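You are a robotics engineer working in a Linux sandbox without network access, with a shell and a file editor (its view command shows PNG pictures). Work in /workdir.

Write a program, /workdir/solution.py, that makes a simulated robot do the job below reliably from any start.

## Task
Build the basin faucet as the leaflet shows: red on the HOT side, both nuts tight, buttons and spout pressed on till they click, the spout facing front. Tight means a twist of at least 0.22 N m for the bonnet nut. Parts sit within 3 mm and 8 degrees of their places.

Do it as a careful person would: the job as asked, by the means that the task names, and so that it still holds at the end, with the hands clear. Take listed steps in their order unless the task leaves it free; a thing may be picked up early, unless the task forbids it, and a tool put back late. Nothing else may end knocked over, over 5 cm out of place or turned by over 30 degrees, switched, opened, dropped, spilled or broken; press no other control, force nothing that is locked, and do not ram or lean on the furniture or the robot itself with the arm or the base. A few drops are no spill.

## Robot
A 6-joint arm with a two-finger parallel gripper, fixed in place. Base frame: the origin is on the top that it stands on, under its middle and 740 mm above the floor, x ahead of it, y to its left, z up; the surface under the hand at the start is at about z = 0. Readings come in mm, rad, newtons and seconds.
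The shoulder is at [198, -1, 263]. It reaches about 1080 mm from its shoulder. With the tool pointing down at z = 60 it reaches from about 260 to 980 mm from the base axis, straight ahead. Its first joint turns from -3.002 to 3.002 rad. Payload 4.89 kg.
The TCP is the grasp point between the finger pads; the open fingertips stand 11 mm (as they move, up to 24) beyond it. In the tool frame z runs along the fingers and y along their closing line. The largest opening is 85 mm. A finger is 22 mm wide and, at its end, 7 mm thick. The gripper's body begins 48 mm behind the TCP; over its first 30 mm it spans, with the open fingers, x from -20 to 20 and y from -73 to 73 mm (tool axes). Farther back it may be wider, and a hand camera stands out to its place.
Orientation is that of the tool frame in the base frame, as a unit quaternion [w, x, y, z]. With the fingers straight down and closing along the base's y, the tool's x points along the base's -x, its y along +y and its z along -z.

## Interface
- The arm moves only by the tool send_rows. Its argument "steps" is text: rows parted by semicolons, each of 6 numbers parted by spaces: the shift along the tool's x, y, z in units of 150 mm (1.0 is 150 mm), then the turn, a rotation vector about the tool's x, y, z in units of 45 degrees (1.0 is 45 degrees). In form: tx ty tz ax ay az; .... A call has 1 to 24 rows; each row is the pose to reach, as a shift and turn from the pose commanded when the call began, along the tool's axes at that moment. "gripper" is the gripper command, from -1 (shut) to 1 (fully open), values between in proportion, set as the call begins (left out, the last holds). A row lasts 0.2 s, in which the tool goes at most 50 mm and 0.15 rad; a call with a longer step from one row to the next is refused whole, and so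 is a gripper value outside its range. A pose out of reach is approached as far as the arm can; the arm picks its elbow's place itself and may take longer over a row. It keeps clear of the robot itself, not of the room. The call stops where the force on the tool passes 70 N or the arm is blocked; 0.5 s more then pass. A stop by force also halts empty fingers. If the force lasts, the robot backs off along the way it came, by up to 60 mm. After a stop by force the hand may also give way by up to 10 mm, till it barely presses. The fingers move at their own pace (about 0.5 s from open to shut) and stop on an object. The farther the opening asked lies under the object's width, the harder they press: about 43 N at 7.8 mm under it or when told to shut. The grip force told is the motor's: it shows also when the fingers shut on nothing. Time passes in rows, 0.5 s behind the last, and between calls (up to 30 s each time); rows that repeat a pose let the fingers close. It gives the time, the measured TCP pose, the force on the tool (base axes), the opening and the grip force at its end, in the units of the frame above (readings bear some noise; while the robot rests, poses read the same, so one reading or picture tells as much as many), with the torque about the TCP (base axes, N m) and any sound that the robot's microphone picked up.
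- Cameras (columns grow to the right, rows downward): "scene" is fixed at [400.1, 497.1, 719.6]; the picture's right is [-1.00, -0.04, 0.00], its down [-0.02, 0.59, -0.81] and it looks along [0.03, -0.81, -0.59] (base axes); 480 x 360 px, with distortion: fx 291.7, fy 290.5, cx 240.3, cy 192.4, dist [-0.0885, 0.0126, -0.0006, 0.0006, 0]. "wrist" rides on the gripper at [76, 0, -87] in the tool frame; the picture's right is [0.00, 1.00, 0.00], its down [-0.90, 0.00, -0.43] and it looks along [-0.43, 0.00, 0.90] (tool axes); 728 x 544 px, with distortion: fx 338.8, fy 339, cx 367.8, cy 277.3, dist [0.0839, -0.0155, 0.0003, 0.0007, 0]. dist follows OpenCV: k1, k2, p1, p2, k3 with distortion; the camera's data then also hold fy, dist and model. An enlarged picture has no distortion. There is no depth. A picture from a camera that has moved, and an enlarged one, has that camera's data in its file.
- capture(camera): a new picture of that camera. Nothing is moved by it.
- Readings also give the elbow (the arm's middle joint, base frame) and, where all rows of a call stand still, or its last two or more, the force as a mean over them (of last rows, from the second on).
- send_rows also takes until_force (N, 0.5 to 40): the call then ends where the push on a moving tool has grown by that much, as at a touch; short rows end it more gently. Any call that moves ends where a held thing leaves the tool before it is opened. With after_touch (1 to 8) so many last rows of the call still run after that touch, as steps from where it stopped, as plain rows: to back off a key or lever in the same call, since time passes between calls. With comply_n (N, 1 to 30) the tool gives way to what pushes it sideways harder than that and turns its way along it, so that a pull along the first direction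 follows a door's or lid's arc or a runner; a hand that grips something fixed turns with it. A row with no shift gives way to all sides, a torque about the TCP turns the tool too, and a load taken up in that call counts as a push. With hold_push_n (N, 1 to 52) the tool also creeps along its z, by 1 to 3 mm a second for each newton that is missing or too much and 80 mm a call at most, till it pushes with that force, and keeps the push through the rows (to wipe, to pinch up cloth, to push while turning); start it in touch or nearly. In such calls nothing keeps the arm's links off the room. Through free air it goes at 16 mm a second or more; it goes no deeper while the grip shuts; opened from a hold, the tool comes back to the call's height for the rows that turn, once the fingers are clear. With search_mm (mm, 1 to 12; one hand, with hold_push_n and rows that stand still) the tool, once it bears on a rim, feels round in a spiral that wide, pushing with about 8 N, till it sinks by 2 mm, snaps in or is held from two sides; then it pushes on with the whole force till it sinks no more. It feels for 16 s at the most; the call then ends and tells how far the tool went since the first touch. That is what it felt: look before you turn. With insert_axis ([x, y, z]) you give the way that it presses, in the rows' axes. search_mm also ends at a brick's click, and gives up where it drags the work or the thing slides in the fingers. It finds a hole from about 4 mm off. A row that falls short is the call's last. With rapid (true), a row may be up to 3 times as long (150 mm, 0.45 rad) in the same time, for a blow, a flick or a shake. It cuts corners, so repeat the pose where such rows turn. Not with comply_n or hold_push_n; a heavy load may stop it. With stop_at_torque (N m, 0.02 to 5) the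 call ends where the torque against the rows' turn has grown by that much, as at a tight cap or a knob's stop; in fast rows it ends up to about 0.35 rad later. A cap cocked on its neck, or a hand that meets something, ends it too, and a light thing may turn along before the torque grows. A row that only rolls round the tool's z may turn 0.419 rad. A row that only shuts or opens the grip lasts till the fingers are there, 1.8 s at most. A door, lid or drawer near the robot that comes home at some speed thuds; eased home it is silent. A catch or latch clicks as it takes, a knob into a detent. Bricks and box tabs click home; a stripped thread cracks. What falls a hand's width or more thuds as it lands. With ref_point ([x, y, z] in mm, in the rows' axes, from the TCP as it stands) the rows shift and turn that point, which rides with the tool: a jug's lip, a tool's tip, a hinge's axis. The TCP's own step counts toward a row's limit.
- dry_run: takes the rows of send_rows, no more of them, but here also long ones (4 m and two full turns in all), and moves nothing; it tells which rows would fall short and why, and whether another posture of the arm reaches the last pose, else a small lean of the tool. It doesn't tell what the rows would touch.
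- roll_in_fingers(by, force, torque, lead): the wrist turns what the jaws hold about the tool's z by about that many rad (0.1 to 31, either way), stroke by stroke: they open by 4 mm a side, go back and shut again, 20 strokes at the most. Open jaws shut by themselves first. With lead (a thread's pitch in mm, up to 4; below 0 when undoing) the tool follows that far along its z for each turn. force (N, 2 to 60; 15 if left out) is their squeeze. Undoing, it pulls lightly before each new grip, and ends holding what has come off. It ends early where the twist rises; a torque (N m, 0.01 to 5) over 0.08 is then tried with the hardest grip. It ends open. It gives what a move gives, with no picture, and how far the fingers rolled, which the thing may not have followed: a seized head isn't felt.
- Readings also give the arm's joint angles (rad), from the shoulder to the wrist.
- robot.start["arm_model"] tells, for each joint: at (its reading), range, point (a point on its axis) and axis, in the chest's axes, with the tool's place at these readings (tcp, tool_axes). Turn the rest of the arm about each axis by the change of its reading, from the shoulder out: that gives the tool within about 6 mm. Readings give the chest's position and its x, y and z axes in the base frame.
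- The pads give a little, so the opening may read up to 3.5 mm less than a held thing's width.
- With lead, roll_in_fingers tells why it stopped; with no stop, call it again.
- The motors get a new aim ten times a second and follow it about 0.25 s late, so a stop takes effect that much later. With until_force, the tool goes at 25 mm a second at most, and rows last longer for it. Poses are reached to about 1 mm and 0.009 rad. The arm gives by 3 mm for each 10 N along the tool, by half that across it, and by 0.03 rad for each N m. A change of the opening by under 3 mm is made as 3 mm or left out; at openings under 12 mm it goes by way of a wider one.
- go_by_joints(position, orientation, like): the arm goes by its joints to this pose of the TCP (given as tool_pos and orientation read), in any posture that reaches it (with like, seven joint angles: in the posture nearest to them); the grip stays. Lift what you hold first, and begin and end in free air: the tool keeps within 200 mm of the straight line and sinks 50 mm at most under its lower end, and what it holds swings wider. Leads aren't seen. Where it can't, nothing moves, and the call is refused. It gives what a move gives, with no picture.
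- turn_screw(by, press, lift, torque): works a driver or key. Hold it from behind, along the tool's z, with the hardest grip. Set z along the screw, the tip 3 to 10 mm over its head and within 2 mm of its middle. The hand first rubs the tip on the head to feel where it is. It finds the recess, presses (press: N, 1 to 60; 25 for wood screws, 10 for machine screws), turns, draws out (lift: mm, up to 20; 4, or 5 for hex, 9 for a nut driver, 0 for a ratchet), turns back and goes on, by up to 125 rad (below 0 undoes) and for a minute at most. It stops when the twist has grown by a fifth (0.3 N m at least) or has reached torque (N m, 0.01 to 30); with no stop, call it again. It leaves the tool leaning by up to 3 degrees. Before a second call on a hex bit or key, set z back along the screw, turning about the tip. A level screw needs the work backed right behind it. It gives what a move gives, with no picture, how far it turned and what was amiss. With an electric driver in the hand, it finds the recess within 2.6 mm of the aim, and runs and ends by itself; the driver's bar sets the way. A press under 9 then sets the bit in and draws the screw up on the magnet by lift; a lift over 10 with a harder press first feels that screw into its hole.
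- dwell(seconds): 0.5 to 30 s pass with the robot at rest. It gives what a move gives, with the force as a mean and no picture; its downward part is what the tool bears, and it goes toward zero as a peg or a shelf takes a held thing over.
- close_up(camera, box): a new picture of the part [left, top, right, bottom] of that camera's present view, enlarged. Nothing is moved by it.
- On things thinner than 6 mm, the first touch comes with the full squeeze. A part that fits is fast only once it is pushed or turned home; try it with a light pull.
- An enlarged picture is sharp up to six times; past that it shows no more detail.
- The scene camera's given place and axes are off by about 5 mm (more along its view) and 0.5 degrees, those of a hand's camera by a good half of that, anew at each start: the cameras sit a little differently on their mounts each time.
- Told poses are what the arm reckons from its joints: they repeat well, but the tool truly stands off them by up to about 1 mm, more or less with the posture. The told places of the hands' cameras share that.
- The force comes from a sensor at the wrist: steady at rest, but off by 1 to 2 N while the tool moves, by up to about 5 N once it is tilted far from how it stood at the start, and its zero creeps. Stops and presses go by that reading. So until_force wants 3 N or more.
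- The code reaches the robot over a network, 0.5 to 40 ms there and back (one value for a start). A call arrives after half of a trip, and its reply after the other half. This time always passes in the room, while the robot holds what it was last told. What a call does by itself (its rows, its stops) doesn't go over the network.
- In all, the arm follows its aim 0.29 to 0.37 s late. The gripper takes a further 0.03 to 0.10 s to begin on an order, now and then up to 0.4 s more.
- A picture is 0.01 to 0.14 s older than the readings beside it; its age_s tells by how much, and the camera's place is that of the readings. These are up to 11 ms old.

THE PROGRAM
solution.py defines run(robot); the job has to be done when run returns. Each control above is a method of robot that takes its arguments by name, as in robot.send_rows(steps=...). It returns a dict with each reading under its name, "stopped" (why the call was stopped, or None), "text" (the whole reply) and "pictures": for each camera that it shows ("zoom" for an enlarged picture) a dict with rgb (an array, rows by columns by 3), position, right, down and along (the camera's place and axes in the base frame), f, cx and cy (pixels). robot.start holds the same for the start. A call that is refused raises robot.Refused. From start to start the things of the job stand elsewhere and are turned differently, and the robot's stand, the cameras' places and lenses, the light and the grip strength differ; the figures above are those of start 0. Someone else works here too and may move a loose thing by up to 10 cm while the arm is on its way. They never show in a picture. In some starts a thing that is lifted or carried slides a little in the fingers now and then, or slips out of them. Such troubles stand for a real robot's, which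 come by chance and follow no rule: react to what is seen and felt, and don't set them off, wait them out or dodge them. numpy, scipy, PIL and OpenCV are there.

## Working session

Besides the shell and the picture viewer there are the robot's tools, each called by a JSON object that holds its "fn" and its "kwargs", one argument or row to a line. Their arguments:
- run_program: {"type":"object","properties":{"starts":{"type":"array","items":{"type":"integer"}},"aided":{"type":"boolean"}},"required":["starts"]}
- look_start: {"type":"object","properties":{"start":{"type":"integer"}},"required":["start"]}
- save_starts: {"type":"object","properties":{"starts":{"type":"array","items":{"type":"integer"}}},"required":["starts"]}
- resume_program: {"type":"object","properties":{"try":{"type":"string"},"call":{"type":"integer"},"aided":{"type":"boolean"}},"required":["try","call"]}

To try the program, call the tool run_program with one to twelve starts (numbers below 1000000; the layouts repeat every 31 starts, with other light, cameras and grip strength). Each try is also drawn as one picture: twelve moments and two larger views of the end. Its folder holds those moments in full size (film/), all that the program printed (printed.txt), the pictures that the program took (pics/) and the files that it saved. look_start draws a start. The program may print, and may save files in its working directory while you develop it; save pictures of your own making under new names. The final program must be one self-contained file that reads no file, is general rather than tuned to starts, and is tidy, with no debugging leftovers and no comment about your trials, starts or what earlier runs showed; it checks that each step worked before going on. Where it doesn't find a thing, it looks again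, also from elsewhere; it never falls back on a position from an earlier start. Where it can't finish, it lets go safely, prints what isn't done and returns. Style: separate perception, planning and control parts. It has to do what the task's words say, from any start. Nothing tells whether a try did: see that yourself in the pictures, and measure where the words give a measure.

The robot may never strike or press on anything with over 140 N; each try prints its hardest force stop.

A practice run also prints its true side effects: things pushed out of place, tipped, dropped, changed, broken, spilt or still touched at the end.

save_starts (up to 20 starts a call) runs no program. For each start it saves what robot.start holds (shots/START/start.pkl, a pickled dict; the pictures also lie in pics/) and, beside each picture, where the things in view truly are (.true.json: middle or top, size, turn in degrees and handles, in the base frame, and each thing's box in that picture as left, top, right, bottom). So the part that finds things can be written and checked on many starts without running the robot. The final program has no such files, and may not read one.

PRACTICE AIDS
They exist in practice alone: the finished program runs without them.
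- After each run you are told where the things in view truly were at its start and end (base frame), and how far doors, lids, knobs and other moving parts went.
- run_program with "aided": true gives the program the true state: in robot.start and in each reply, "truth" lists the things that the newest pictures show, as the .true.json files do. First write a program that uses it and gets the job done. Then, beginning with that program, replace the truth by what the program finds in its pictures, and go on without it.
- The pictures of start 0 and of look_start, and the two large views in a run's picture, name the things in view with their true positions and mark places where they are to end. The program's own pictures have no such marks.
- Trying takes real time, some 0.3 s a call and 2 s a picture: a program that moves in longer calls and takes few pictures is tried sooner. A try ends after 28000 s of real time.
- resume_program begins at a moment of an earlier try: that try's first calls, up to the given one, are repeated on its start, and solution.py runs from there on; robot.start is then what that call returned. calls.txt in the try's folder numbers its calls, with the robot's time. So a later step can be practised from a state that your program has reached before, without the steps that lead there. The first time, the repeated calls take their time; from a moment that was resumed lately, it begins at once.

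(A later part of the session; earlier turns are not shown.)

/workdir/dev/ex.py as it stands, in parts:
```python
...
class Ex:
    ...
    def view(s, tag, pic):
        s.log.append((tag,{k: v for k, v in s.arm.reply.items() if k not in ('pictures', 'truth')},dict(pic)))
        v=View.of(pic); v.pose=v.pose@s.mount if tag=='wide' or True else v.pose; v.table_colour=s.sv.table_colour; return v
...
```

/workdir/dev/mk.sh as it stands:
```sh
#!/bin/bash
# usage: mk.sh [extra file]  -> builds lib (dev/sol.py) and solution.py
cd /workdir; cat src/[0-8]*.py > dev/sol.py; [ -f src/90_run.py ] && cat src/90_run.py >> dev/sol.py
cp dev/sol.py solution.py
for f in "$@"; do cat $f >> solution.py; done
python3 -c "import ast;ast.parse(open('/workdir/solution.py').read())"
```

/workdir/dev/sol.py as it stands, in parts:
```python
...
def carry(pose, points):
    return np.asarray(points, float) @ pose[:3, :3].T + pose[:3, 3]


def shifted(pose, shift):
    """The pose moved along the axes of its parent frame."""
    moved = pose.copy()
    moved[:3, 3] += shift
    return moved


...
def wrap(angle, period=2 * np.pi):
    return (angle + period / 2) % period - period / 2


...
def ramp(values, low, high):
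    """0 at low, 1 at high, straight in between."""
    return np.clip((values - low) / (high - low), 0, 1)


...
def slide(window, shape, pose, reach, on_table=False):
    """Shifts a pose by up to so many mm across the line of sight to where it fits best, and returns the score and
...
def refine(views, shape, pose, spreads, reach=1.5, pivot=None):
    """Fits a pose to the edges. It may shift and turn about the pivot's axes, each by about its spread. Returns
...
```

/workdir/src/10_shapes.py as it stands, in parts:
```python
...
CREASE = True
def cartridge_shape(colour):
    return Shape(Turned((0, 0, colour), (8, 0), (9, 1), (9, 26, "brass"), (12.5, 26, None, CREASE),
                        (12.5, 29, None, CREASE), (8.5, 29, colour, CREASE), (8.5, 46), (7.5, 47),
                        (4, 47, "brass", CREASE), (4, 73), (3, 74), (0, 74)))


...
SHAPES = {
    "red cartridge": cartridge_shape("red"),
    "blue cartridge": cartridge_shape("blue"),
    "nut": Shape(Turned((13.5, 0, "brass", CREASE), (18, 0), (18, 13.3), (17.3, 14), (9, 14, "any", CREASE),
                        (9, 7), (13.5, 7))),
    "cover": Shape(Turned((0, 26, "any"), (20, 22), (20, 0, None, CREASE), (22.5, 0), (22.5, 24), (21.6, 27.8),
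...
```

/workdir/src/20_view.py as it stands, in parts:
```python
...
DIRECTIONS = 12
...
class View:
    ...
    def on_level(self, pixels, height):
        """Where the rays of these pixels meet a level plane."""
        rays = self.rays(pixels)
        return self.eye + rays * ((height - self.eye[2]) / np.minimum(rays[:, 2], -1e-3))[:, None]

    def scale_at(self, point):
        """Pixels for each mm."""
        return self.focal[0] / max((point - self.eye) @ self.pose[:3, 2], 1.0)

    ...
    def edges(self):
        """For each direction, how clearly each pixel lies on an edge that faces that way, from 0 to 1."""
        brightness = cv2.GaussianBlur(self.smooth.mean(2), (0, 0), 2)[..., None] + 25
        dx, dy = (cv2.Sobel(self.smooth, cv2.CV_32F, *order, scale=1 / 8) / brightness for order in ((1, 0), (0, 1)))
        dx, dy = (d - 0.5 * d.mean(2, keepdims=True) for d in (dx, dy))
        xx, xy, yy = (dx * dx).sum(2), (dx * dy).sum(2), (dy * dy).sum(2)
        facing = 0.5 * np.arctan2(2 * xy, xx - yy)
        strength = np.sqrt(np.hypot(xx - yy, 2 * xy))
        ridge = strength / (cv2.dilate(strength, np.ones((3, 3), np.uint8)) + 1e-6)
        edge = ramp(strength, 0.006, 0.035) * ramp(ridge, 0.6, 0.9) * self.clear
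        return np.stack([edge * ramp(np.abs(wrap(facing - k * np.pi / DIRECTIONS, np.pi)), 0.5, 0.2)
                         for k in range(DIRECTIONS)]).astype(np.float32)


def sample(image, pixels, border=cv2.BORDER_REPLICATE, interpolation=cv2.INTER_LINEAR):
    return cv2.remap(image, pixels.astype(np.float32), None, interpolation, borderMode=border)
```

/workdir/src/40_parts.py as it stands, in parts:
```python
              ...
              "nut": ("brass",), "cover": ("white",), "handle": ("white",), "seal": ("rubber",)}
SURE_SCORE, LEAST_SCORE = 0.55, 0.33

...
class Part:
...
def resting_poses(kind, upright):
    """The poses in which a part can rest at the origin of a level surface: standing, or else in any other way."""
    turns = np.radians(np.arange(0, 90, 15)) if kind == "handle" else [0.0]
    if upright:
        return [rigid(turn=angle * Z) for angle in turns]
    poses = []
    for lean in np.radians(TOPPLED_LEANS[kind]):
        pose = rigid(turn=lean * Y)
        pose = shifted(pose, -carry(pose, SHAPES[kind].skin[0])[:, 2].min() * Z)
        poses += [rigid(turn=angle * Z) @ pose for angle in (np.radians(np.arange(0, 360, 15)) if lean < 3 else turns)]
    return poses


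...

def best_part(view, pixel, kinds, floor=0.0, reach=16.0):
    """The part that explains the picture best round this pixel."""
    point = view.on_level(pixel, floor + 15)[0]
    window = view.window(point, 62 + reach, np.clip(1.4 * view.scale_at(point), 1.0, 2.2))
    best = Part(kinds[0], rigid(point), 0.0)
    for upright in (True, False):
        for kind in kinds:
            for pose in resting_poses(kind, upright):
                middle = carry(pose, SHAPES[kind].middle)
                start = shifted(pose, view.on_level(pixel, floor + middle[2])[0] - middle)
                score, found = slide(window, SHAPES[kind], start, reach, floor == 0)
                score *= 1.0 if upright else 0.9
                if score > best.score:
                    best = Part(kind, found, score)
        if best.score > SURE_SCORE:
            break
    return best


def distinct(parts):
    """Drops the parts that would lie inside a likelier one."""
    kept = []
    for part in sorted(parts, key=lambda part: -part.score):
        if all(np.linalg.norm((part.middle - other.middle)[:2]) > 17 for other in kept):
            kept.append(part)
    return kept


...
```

View /workdir/v/a.png

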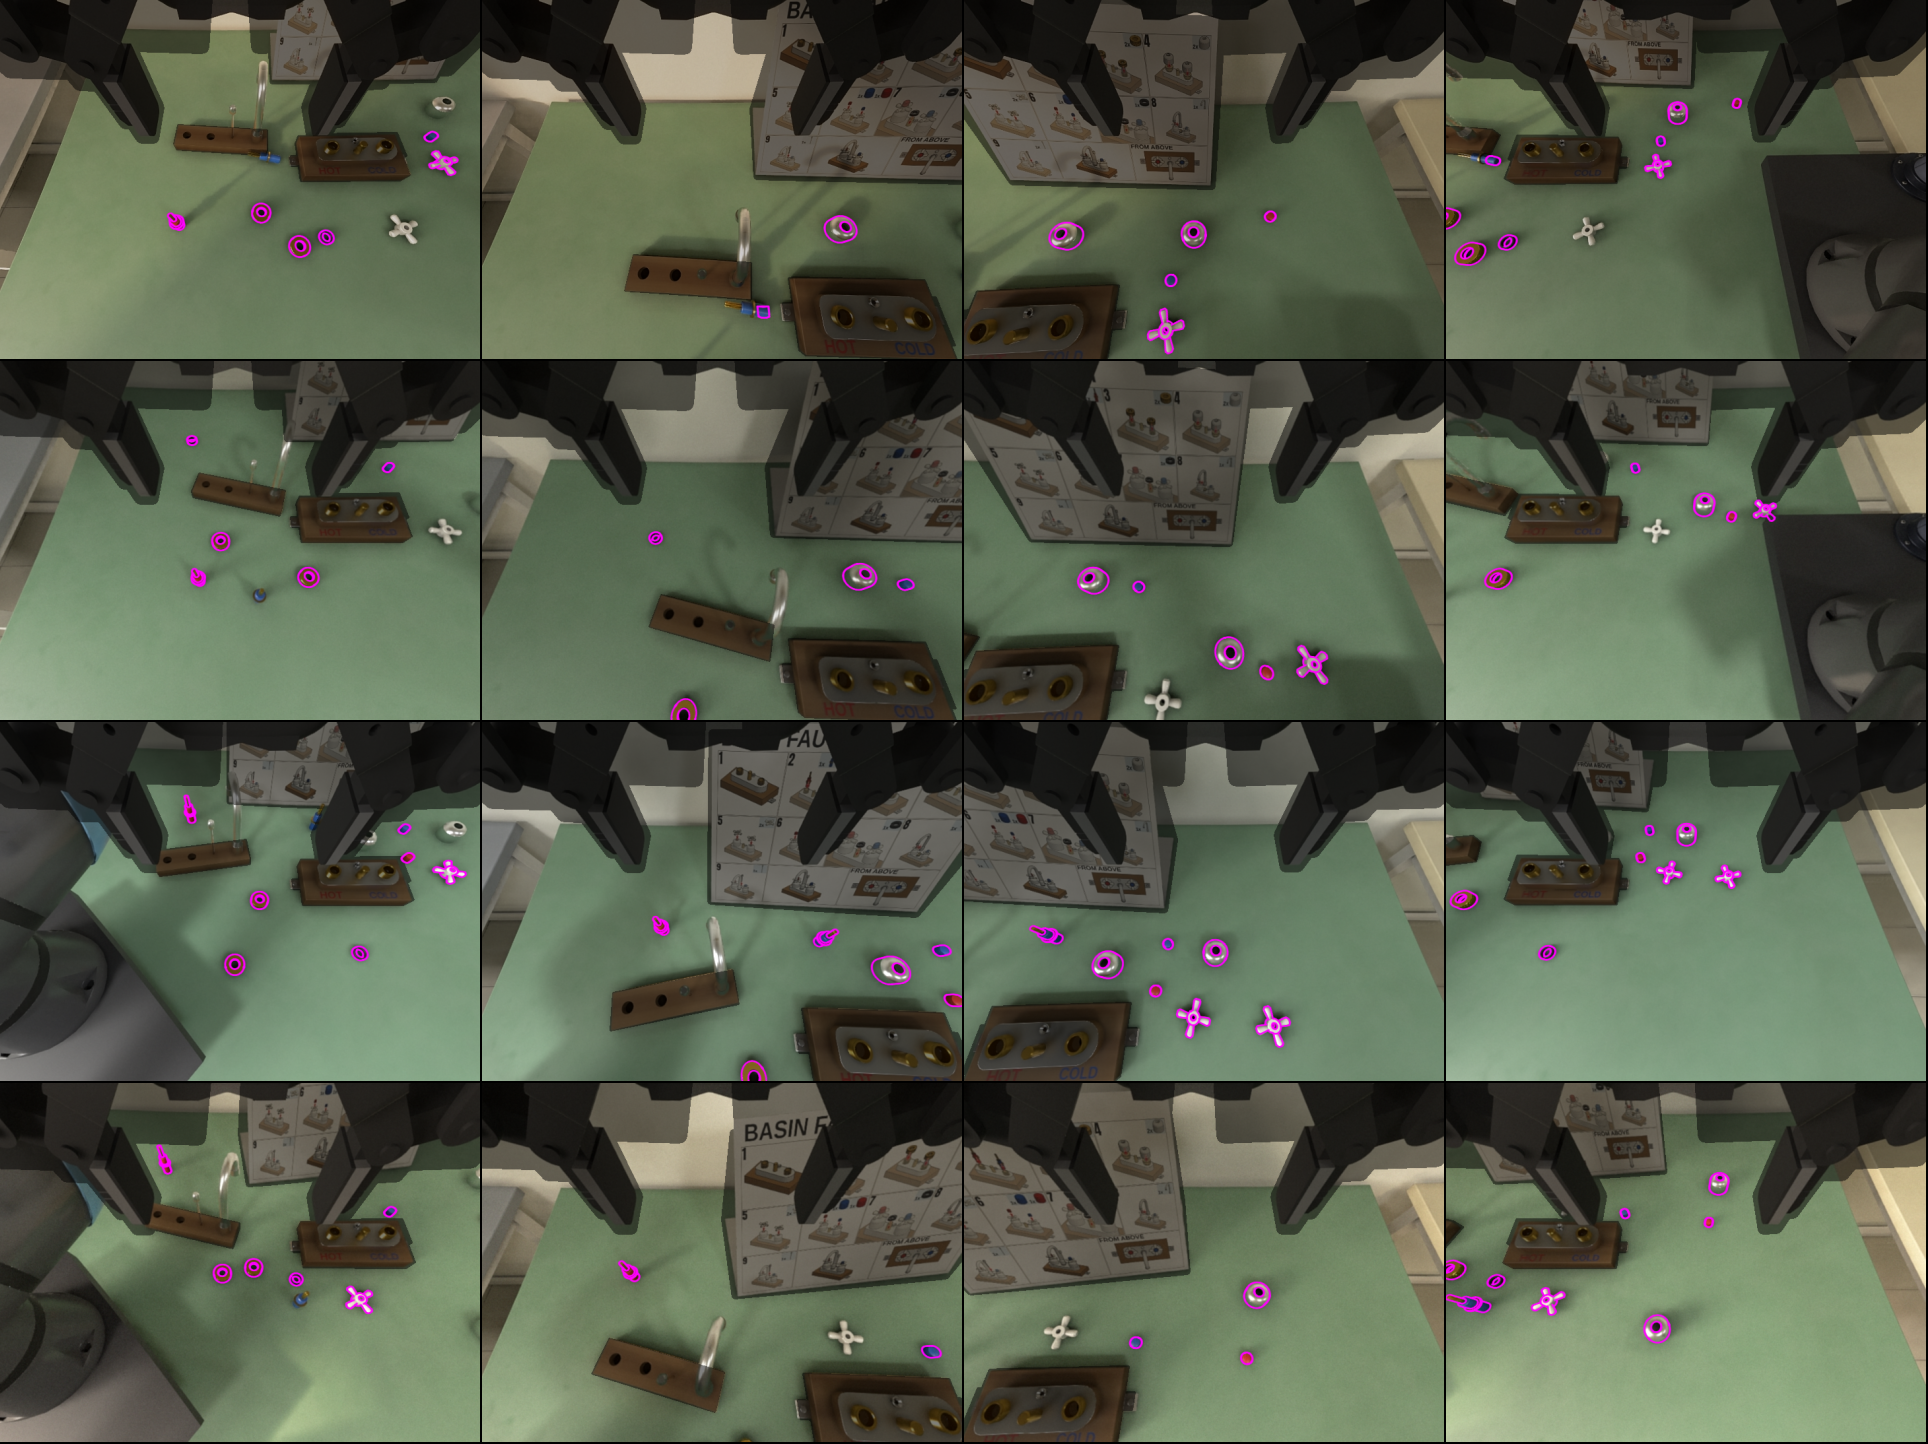

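```bash
cd /workdir && python3 - <<'E'
s=open('src/20_view.py').read()
old=s[s.index("        return np.stack([edge * ramp"):s.index("def sample(")]
s=s.replace(old,'''        facings = [(edge * ramp(np.abs(wrap(facing - k * np.pi / DIRECTIONS, np.pi)), 0.5, 0.2)).astype(np.float32)
                   for k in range(DIRECTIONS)]
        return np.stack([np.max([share * cv2.dilate(lines, np.ones((size, size), np.uint8))
                                 for share, size in ((1.0, 1), (0.7, 3), (0.35, 5))], 0) for lines in facings])


''')
open('src/20_view.py','w').write(s)
s=open('src/10_shapes.py').read()
s=s.replace('(9, 26, "brass")','(9, 26, "any")').replace('(4, 47, "brass", CREASE)','(4, 47, "any", CREASE)')
open('src/10_shapes.py','w').write(s)
s=open('src/40_parts.py').read()
old=s[s.index("def best_part"):s.index("def distinct")]
s=s.replace(old,'''def best_part(view, pixel, kinds, floor=0.0, reach=16.0):
    """The part that explains the picture best round this pixel."""
    point = view.on_level(pixel, floor + 15)[0]
    window = view.window(point, 62 + reach, np.clip(1.4 * view.scale_at(point), 1.2, 2.0))
    found = []
    for upright in (True, False):
        for kind in kinds:
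            shape, rough = SHAPES[kind], []
            for pose in resting_poses(kind, upright):
                middle = carry(pose, shape.middle)
                start = shifted(pose, view.on_level(pixel, floor + middle[2])[0] - middle)
                rough.append(slide(window, shape, start, reach, floor == 0))
            for _, pose in sorted(rough, key=lambda fit: -fit[0])[:2]:
                pose = refine([window], shape, pose, (2, 2, 0.01, 1e-4, 1e-4, 0.1), 2.5)[1]
                score = slide(window, shape, pose, 0.5, floor == 0)[0]
                found.append(Part(kind, pose, score if upright else 0.9 * score))
        if max(part.score for part in found) > SURE_SCORE:
            break
    return max(found, key=lambda part: part.score)


''')
s=s.replace('np.radians(np.arange(0, 90, 15))','np.radians(np.arange(0, 90, 10))').replace('SURE_SCORE, LEAST_SCORE = 0.55, 0.33','SURE_SCORE, LEAST_SCORE = 0.6, 0.35')
open('src/40_parts.py','w').write(s)
E
dev/mk.sh; python3 dev/det.py | grep -v leaf
```

```text
   2.7 handle 0.81, handle 0.80, nut 0.79, blue b 0.78, nut 0.76, seal 0.73, blue c 0.52, red ca 0.46
   2.4 cover 0.63, blue c 0.55
   1.3 blue b 0.93, handle 0.82, red bu 0.79, cover 0.78, cover 0.63
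   2.8 handle 0.80, blue b 0.78, nut 0.77, handle 0.77, red bu 0.72, seal 0.69, cover 0.65, nut 0.57, blue c 0.51
   3.3 handle 0.80, nut 0.79, nut 0.75, blue b 0.68, blue c 0.66, seal 0.52, red ca 0.44
   1.8 nut 0.84, blue b 0.78, seal 0.62, cover 0.54
   1.5 blue b 0.80, cover 0.79, handle 0.78, handle 0.78, red bu 0.75, cover 0.54
   2.9 handle 0.78, nut 0.74, blue b 0.72, red bu 0.67, cover 0.56, handle 0.45
   4.2 nut 0.87, nut 0.81, handle 0.80, red bu 0.76, seal 0.74, blue b 0.67, red ca 0.52, blue c 0.50, cover 0.40
   2.6 red bu 0.76, blue b 0.75, nut 0.72, blue c 0.60, cover 0.58, red ca 0.45
   2.2 handle 0.79, handle 0.78, blue b 0.78, red bu 0.74, cover 0.70, blue c 0.60, cover 0.59
   1.0 handle 0.82, handle 0.78, nut 0.78, blue b 0.69, red bu 0.67, seal 0.66, cover 0.61
   4.3 nut 0.84, handle 0.79, nut 0.79, seal 0.71, blue b 0.66, blue c 0.61, !!red ca 0.48 d8 l0
   2.3 handle 0.81, blue b 0.77, red ca 0.47
   1.4 blue b 0.83, red bu 0.82, handle 0.75, cover 0.59
   1.2 nut 0.78, handle 0.77, blue b 0.74, red bu 0.68, seal 0.67, cover 0.61, blue c 0.61, cover 0.56
   5.6 blue b 0.81, handle 0.72, nut 0.72, nut 0.70, cover 0.56, blue c 0.51, red ca 0.51, !!cover 0.41 d43 l90, seal 0.39
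   3.6 blue b 0.85, handle 0.69, seal 0.69, red ca 0.68, nut 0.66, blue c 0.59
   1.5 blue b 0.78, red bu 0.76, handle 0.75, handle 0.72, cover 0.62, !!seal 0.40 d103 l90
   2.6 handle 0.74, red bu 0.73, blue b 0.71, handle 0.70, cover 0.54
   3.2 nut 0.82, nut 0.81, seal 0.76, blue b 0.68, red bu 0.64, cover 0.63, cover 0.59, blue c 0.58, red ca 0.56
   2.9 red ca 0.78, blue b 0.72, red bu 0.71, blue c 0.58
   2.5 handle 0.82, handle 0.81, blue b 0.77, red bu 0.73, cover 0.68
   4.0 handle 0.81, handle 0.78, nut 0.78, nut 0.77, blue b 0.71, red bu 0.66, cover 0.66, cover 0.60, red ca 0.43
```

```bash
cd /workdir && ls && ls src dev runs && cat dev/mk.sh && cat src/00_head.py src/10_shapes.py
```

```text
dev
pics
runs
shots
solution.py
src
start0
v
dev:
base.py
collect.py
det.py
e1.py
e2.py
e3.py
e4.py
e5.py
e6.py
ex.py
layouts.pkl
mk.sh
mont.py
p.py
sol.py
state7.pkl
t1.py
t2.py
tools.py
vis.py

runs:
003_start7
004_start7
005_start7
006_start7
007_start31
007_start47
008_start31
009_start7
010_start7
011_start7
012_start7
013_start7
014_start7
015_start10
015_start12
015_start18
015_start25
015_start26
015_start7

src:
00_head.py
10_shapes.py
20_view.py
25_fit.py
30_overhead.py
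40_parts.py
50_kinematics.py
70_arm.py
#!/bin/bash
# usage: mk.sh [extra file]  -> builds lib (dev/sol.py) and solution.py
cd /workdir; cat src/[0-8]*.py > dev/sol.py; [ -f src/90_run.py ] && cat src/90_run.py >> dev/sol.py
cp dev/sol.py solution.py
for f in "$@"; do cat $f >> solution.py; done
python3 -c "import ast;ast.parse(open('/workdir/solution.py').read())"
"""Builds the basin faucet as its leaflet shows. Lengths are in mm, angles in rad, forces in N."""
from dataclasses import dataclass, field
from functools import cache, cached_property

import cv2
import numpy as np
from scipy.spatial.transform import Rotation

# =====================================================================================================================
# Geometry: poses are 4 x 4 matrices
# =====================================================================================================================

X, Y, Z = np.eye(3)


def rigid(shift=(0, 0, 0), turn=(0, 0, 0)):
    """The pose made of a shift and a rotation vector."""
    pose = np.eye(4)
    pose[:3, :3] = cv2.Rodrigues(np.array(turn, float))[0]
    pose[:3, 3] = shift
    return pose


def frame(x_axis, z_axis, origin=(0, 0, 0)):
    """The pose with this z axis and an x axis as near as can be to the given one."""
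    z = unit(z_axis)
    y = unit(np.cross(z, x_axis))
    pose = np.eye(4)
    pose[:3] = np.column_stack([np.cross(y, z), y, z, origin])
    return pose


def inverse(pose):
    back = np.eye(4)
    back[:3, :3] = pose[:3, :3].T
    back[:3, 3] = -pose[:3, :3].T @ pose[:3, 3]
    return back


def carry(pose, points):
    return np.asarray(points, float) @ pose[:3, :3].T + pose[:3, 3]


def shifted(pose, shift):
    """The pose moved along the axes of its parent frame."""
    moved = pose.copy()
    moved[:3, 3] += shift
    return moved


def turn_of(pose):
    return Rotation.from_matrix(pose[:3, :3]).as_rotvec()


def blend(start, end, share):
    """The pose at this share of the straight way from start to end."""
    step = inverse(start) @ end
    return start @ rigid(share * step[:3, 3], share * turn_of(step))


def unit(vectors):
    vectors = np.asarray(vectors, float)
    return vectors / np.maximum(np.linalg.norm(vectors, axis=-1, keepdims=True), 1e-9)


def heading(vector):
    return np.arctan2(vector[1], vector[0])


def level(angle):
    return np.array([np.cos(angle), np.sin(angle), 0.0])


def wrap(angle, period=2 * np.pi):
    return (angle + period / 2) % period - period / 2


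def angle_between(first, second):
    return float(np.arccos(np.clip(unit(first) @ unit(second), -1, 1)))


def gap(first, second):
    """Level distance between the origins of two poses."""
    return float(np.linalg.norm(first[:2, 3] - second[:2, 3]))


def lattice(xs, ys, zs):
    return np.stack(np.meshgrid(xs, ys, zs, indexing="ij"), -1).reshape(-1, 3).astype(float)


def ramp(values, low, high):
    """0 at low, 1 at high, straight in between."""
    return np.clip((values - low) / (high - low), 0, 1)


# =====================================================================================================================
# Models: the solids that pictures are compared with and that the hand has to keep clear of
# =====================================================================================================================


class Turned:
    """A solid of revolution. Its profile runs anticlockwise in (radius, height); a corner may name the material
    from there on, and a fourth entry marks a crease that shows in pictures."""

    def __init__(self, *profile, pose=None):
        self.pose = np.eye(4) if pose is None else pose
        self.corners = np.array([corner[:2] for corner in profile], float)
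        self.creases = np.array([len(corner) > 3 for corner in profile])
        self.materials = []
        for corner in profile:
            self.materials.append(corner[2] if len(corner) > 2 and corner[2] else self.materials[-1])
        self.spans = np.roll(self.corners, -1, 0) - self.corners
        self.normals = unit(self.spans[:, ::-1] * [1, -1])
        self.low = self.corners[:, 1].min() - 1
        mirrored = [((self.corners * [side, 1] + [30, -self.low]) * 10).round().astype(np.int32) for side in (1, -1)]
        section = np.zeros((int((self.corners[:, 1].max() + 1 - self.low) * 10), 600), np.uint8)
        for half in mirrored:
            cv2.fillPoly(section, [half], 1)
        self.section = cv2.erode(section, np.ones((5, 5), np.uint8))[:, 300:] > 0

    def contains(self, points):
        rows = np.clip((points[..., 2] - self.low) * 10, 0, len(self.section) - 1).astype(int)
        columns = np.minimum(np.hypot(points[..., 0], points[..., 1]) * 10, 299).astype(int)
        return self.section[rows, columns]

    def _along(self, index, spacing):
        count = max(1, round(np.linalg.norm(self.spans[index]) / spacing))
        return self.corners[index] + np.outer((np.arange(count) + 0.5) / count, self.spans[index])

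    @staticmethod
    def _ring(radius, spacing):
        angles = np.linspace(0, 2 * np.pi, max(8, round(2 * np.pi * radius / spacing)), endpoint=False)
        return np.column_stack([np.cos(angles), np.sin(angles), 0 * angles])

    def outline(self, eye, spacing):
        """Points and tangents of the creases and of the silhouette, as seen from the eye."""
        points, tangents = [np.zeros((0, 3))], [np.zeros((0, 3))]
        for index, (radius, height) in enumerate(self.corners):
            if radius > 0:
                out = self._ring(radius, spacing)
                ring = radius * out + height * Z
                before, after = (((eye - ring) * (n[0] * out + n[1] * Z)).sum(1) > 0
                                 for n in self.normals[[index - 1, index]])
                shown = before | after if self.creases[index] else before ^ after
                points.append(ring[shown])
                tangents.append(np.cross(Z, out[shown]))
            outward, upward = self.normals[index]
            if outward > 0.05:
                radii, heights = self._along(index, spacing).T
                cosine = (radii - upward * (eye[2] - heights) / outward) / max(np.hypot(*eye[:2]), 1e-6)
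                shown = np.abs(cosine) < 0.97
                for side in (1, -1):
                    angles = heading(eye) + side * np.arccos(cosine[shown])
                    out = np.column_stack([np.cos(angles), np.sin(angles), 0 * angles])
                    points.append(radii[shown, None] * out + heights[shown, None] * Z)
                    tangents.append(self.spans[index, 0] * out + self.spans[index, 1] * Z)
        return np.vstack(points), unit(np.vstack(tangents))

    def skin(self, spacing):
        """Points of the surface, their normals times their areas, and their materials."""
        points, normals, materials = [], [], []
        for index, normal in enumerate(self.normals):
            circles = self._along(index, spacing)
            for radius, height in circles[circles[:, 0] > 0]:
                out = self._ring(radius, spacing)
                area = 2 * np.pi * radius / len(out) * np.linalg.norm(self.spans[index]) / len(circles)
                points.append(radius * out + height * Z)
                normals.append(area * (normal[0] * out + normal[1] * Z))
                materials += [self.materials[index]] * len(out)
        return np.vstack(points), np.vstack(normals), np.array(materials)


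class Pipe:
    """A bent chrome tube whose axis lies in the x-z plane."""

    def __init__(self, path, radius):
        self.path, self.radius, self.pose = np.array(path, float), radius, np.eye(4)

    def _axis(self, spacing):
        run = np.r_[0, np.cumsum(np.linalg.norm(np.diff(self.path, axis=0), axis=1))]
        at = np.arange(spacing / 2, run[-1], spacing)
        points = np.column_stack([np.interp(at, run, coordinate) for coordinate in self.path.T])
        return points, unit(np.gradient(points, axis=0))

    def contains(self, points):
        inside = np.zeros(points.shape[:-1], bool)
        near = np.abs(points[..., 1]) < self.radius
        apart = np.linalg.norm(points[near][:, None] - self._axis(5)[0], axis=-1).min(1)
        inside[near] = apart < self.radius - 0.5
        return inside

    def outline(self, eye, spacing):
        points, tangents = self._axis(spacing)
        aside = self.radius * unit(np.cross(tangents, eye - points))
        return np.vstack([points + aside, points - aside]), np.vstack([tangents, tangents])

    def skin(self, spacing):
        points, tangents = self._axis(2 * spacing)
        angles = np.linspace(0, 2 * np.pi, 12, endpoint=False)
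        normals = np.vstack([np.cos(a) * Y + np.sin(a) * np.cross(Y, tangents) for a in angles])
        area = 2 * np.pi * self.radius / len(angles) * 2 * spacing
        return np.tile(points, (12, 1)) + self.radius * normals, area * normals, np.full(len(normals), "chrome")


class Slab:
    """A block about the z axis; the straight stretches of its upper edges show in pictures."""

    def __init__(self, length, width, bottom, top, material, rounding=0):
        self.half, self.bottom, self.top = np.array([length, width]) / 2, bottom, top
        self.material, self.rounding, self.pose = material, rounding, np.eye(4)

    def contains(self, points):
        return ((np.abs(points[..., :2]) < self.half - 0.3).all(-1)
                & (points[..., 2] > self.bottom) & (points[..., 2] < self.top - 0.3))

    def outline(self, eye, spacing):
        a, b = self.half
        xs, ys = (np.arange(self.rounding + 2 - h, h - self.rounding - 2, 2 * spacing) for h in self.half)
        long, short = lattice(xs, [-b, b], [self.top]), lattice([-a, a], ys, [self.top])
        return np.vstack([long, short]), np.vstack([np.tile(X, (len(long), 1)), np.tile(Y, (len(short), 1))])

    def skin(self, spacing):
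        points = lattice(*(np.arange(3 - h, h - 2, 3 * spacing) for h in self.half), [self.top])
        return points, np.tile(9 * spacing ** 2 * Z, (len(points), 1)), np.full(len(points), self.material)


class Shape:
    """Several solids that make one thing."""

    def __init__(self, *solids, spacing=1.2):
        self.solids, self.spacing = solids, spacing

    @cached_property
    def skin(self):
        pieces = [(solid.pose, *solid.skin(2.0)) for solid in self.solids]
        return (np.vstack([carry(pose, points) for pose, points, _, _ in pieces]),
                np.vstack([normals @ pose[:3, :3].T for pose, _, normals, _ in pieces]),
                np.concatenate([materials for _, _, _, materials in pieces]))

    @cached_property
    def middle(self):
        return (self.skin[0].min(0) + self.skin[0].max(0)) / 2

    @cached_property
    def radius(self):
        return np.linalg.norm(self.skin[0] - self.middle, axis=1).max()

    def hides(self, points, eye, depth=None):
        """Which points the shape covers from the eye."""
        steps = np.geomspace(0.6, depth or 2 * self.radius, 48)
        rays = points[:, None] + steps[:, None] * unit(eye - points)[:, None]
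        return np.any([solid.contains(carry(inverse(solid.pose), rays)).any(1) for solid in self.solids], 0)

    def outline(self, eye):
        pieces = [(solid.pose, *solid.outline(carry(inverse(solid.pose), eye), self.spacing)) for solid in self.solids]
        points = np.vstack([carry(pose, points) for pose, points, _ in pieces])
        tangents = np.vstack([tangents @ pose[:3, :3].T for pose, _, tangents in pieces])
        shown = ~self.hides(points, eye)
        return points[shown], tangents[shown]

    def face(self, eye, most=260):
        """Points of the surface that the eye sees, with their apparent areas and their materials."""
        points, normals, materials = self.skin
        areas = (normals * unit(eye - points)).sum(1)
        chosen = np.flatnonzero(areas > 0.15 * np.linalg.norm(normals, axis=1))
        chosen = chosen[np.linspace(0, len(chosen) - 1, min(most, len(chosen))).astype(int)]
        chosen = chosen[~self.hides(points[chosen], eye)]
        return points[chosen], areas[chosen], materials[chosen]


CREASE = True


def cartridge_shape(colour):
    return Shape(Turned((0, 0, colour), (8, 0), (9, 1), (9, 26, "any"), (12.5, 26, None, CREASE),
                        (12.5, 29, None, CREASE), (8.5, 29, colour, CREASE), (8.5, 46), (7.5, 47),
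                        (4, 47, "any", CREASE), (4, 73), (3, 74), (0, 74)))


def button_shape(colour):
    return Shape(Turned((0, 9, "any"), (4.3, 9), (4.3, 0, colour, CREASE), (9, 0), (9, 10), (8.5, 13.5), (5, 14.7),
                        (0, 15.2)), spacing=0.8)


def handle_shape():
    hub = Turned((4.3, 0, "white", CREASE), (10.5, 0), (10.5, 17), (9.5, 18), (4.3, 18, "any", CREASE))
    arms = [Turned((0, 9, "white"), (3.8, 9), (5.7, 23.5), (5.7, 26), (3.3, 28.5), (0, 28.5),
                   pose=frame(Z, level(k * np.pi / 2), 9.5 * Z)) for k in range(4)]
    return Shape(hub, *arms)


def spout_shape():
    bend = [(40 - 40 * np.cos(a), 0, 106 + 40 * np.sin(a)) for a in np.linspace(0, np.pi, 9)]
    socket = Turned((7.8, 0, "chrome"), (12.5, 0), (12.5, 24, None, CREASE), (9.5, 34, None, CREASE), (7.8, 34))
    nozzle = Turned((0, 0, "chrome"), (10, 0), (10, 14, None, CREASE), (0, 14), pose=rigid((80, 0, 82)))
    return Shape(socket, nozzle, Pipe([(0, 0, 34), *bend, (80, 0, 96)], 8), spacing=2.0)


BOSS_X = {"red": -52.0, "blue": 52.0}
PLATE_TOP, BOSS_TOP, SPIGOT_TOP, GUIDE_TOP = 50.0, 64.0, 78.0, 55.0
SPIGOT_AT, GUIDE_AT = (0.0, -6.0), (0.0, 18.0)

# The body's x runs from HOT to COLD, its y to the back.
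BODY = Shape(
    Slab(160, 54, 28, PLATE_TOP, "any", rounding=28),
    *(Turned((9.5, 40, "any"), (13.3, 40), (13.3, PLATE_TOP, "brass"), (13.3, BOSS_TOP - 1), (12.5, BOSS_TOP),
             (9.5, BOSS_TOP, "any", CREASE), pose=rigid((x, 0, 0))) for x in BOSS_X.values()),
    Turned((0, 40, "brass"), (7.5, 40), (7.5, SPIGOT_TOP - 1.2), (6.3, SPIGOT_TOP), (0, SPIGOT_TOP),
           pose=rigid((*SPIGOT_AT, 0))))
RACK = Shape(
    Slab(210, 55, 0, 22, "wood"),
    *(Turned((9.5, 21.9, "any"), (10, 21.9), (10, 22), (9.5, 22, None, CREASE), pose=rigid((x, 0, 0)))
      for x in (-78.75, -26.25)))
RACK_ROD_X, RACK_PEG_X, RACK_TOP = 26.25, 78.75, 22.0

SHAPES = {
    "red cartridge": cartridge_shape("red"),
    "blue cartridge": cartridge_shape("blue"),
    "nut": Shape(Turned((13.5, 0, "brass", CREASE), (18, 0), (18, 13.3), (17.3, 14), (9, 14, "any", CREASE),
                        (9, 7), (13.5, 7))),
    "cover": Shape(Turned((0, 26, "any"), (20, 22), (20, 0, None, CREASE), (22.5, 0), (22.5, 24), (21.6, 27.8),
                          (19, 31, "white"), (15.1, 33.2), (10.5, 34), (9, 34, "any", CREASE), (9, 33.5, "dark"), (0, 33.5))),
    "handle": handle_shape(),
    "red button": button_shape("red"),
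    "blue button": button_shape("blue"),
    "seal": Shape(Turned((7.8, 1, "rubber"), (8.8, 0), (11.5, 0), (12.5, 1), (12.5, 8), (11.5, 9), (8.8, 9),
                         (7.8, 8)), spacing=1.0),
    "spout": spout_shape(),
    "rod": Shape(Turned((0, 0, "chrome"), (2, 0), (2, 100), (4.5, 100), (6.5, 103), (6.5, 115),
                        (4, 118, None, CREASE), (0, 118))),
}
# How far a part's axis leans, in degrees, in each way that it can lie other than standing.
TOPPLED_LEANS = {"red cartridge": (82, 100), "blue cartridge": (82, 100), "red button": (90, 180), "blue button": (90, 180),
                 "nut": (90, 180), "cover": (90, 180), "handle": (), "seal": (90,), "rod": (87,), "spout": ()}


def fingertip(opening):
    """How far the fingertips stand beyond the TCP."""
    return float(np.sqrt(57.15 ** 2 - (opening / 2 - 5) ** 2) - 32.5)


def hand_boxes(opening):
    """The hand as boxes in the tool frame, each as its lowest and its highest corner; the two pads come first."""
    tip, inner = fingertip(opening), opening / 2
    finger = [((-11, inner, tip - 37.5), (11, inner + 7, tip)),
              ((-7, inner + 7, tip - 38), (7, inner + 13, tip - 7)),
              ((-14, inner + 1, tip - 47), (14, inner + 14, tip - 38)),
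              ((-14, inner + 10, tip - 62), (14, inner + 33, tip - 43)),
              ((-20, min(inner, 8), -60), (20, inner + 36, tip - 58))]
    mirrored = [((a[0], -b[1], a[2]), (b[0], -a[1], b[2])) for a, b in finger]
    rest = [((-20, -74, -98), (20, 74, -48)), ((-38, -38, -200), (38, 38, -98)), ((-58, -15, -121), (-33, 15, -79)),
            ((38, -15, -124), (100, 15, -81))]
    return np.array([box for pair in zip(finger, mirrored) for box in pair] + rest, float)


def box_corners(box):
    return lattice(*box.T)
```

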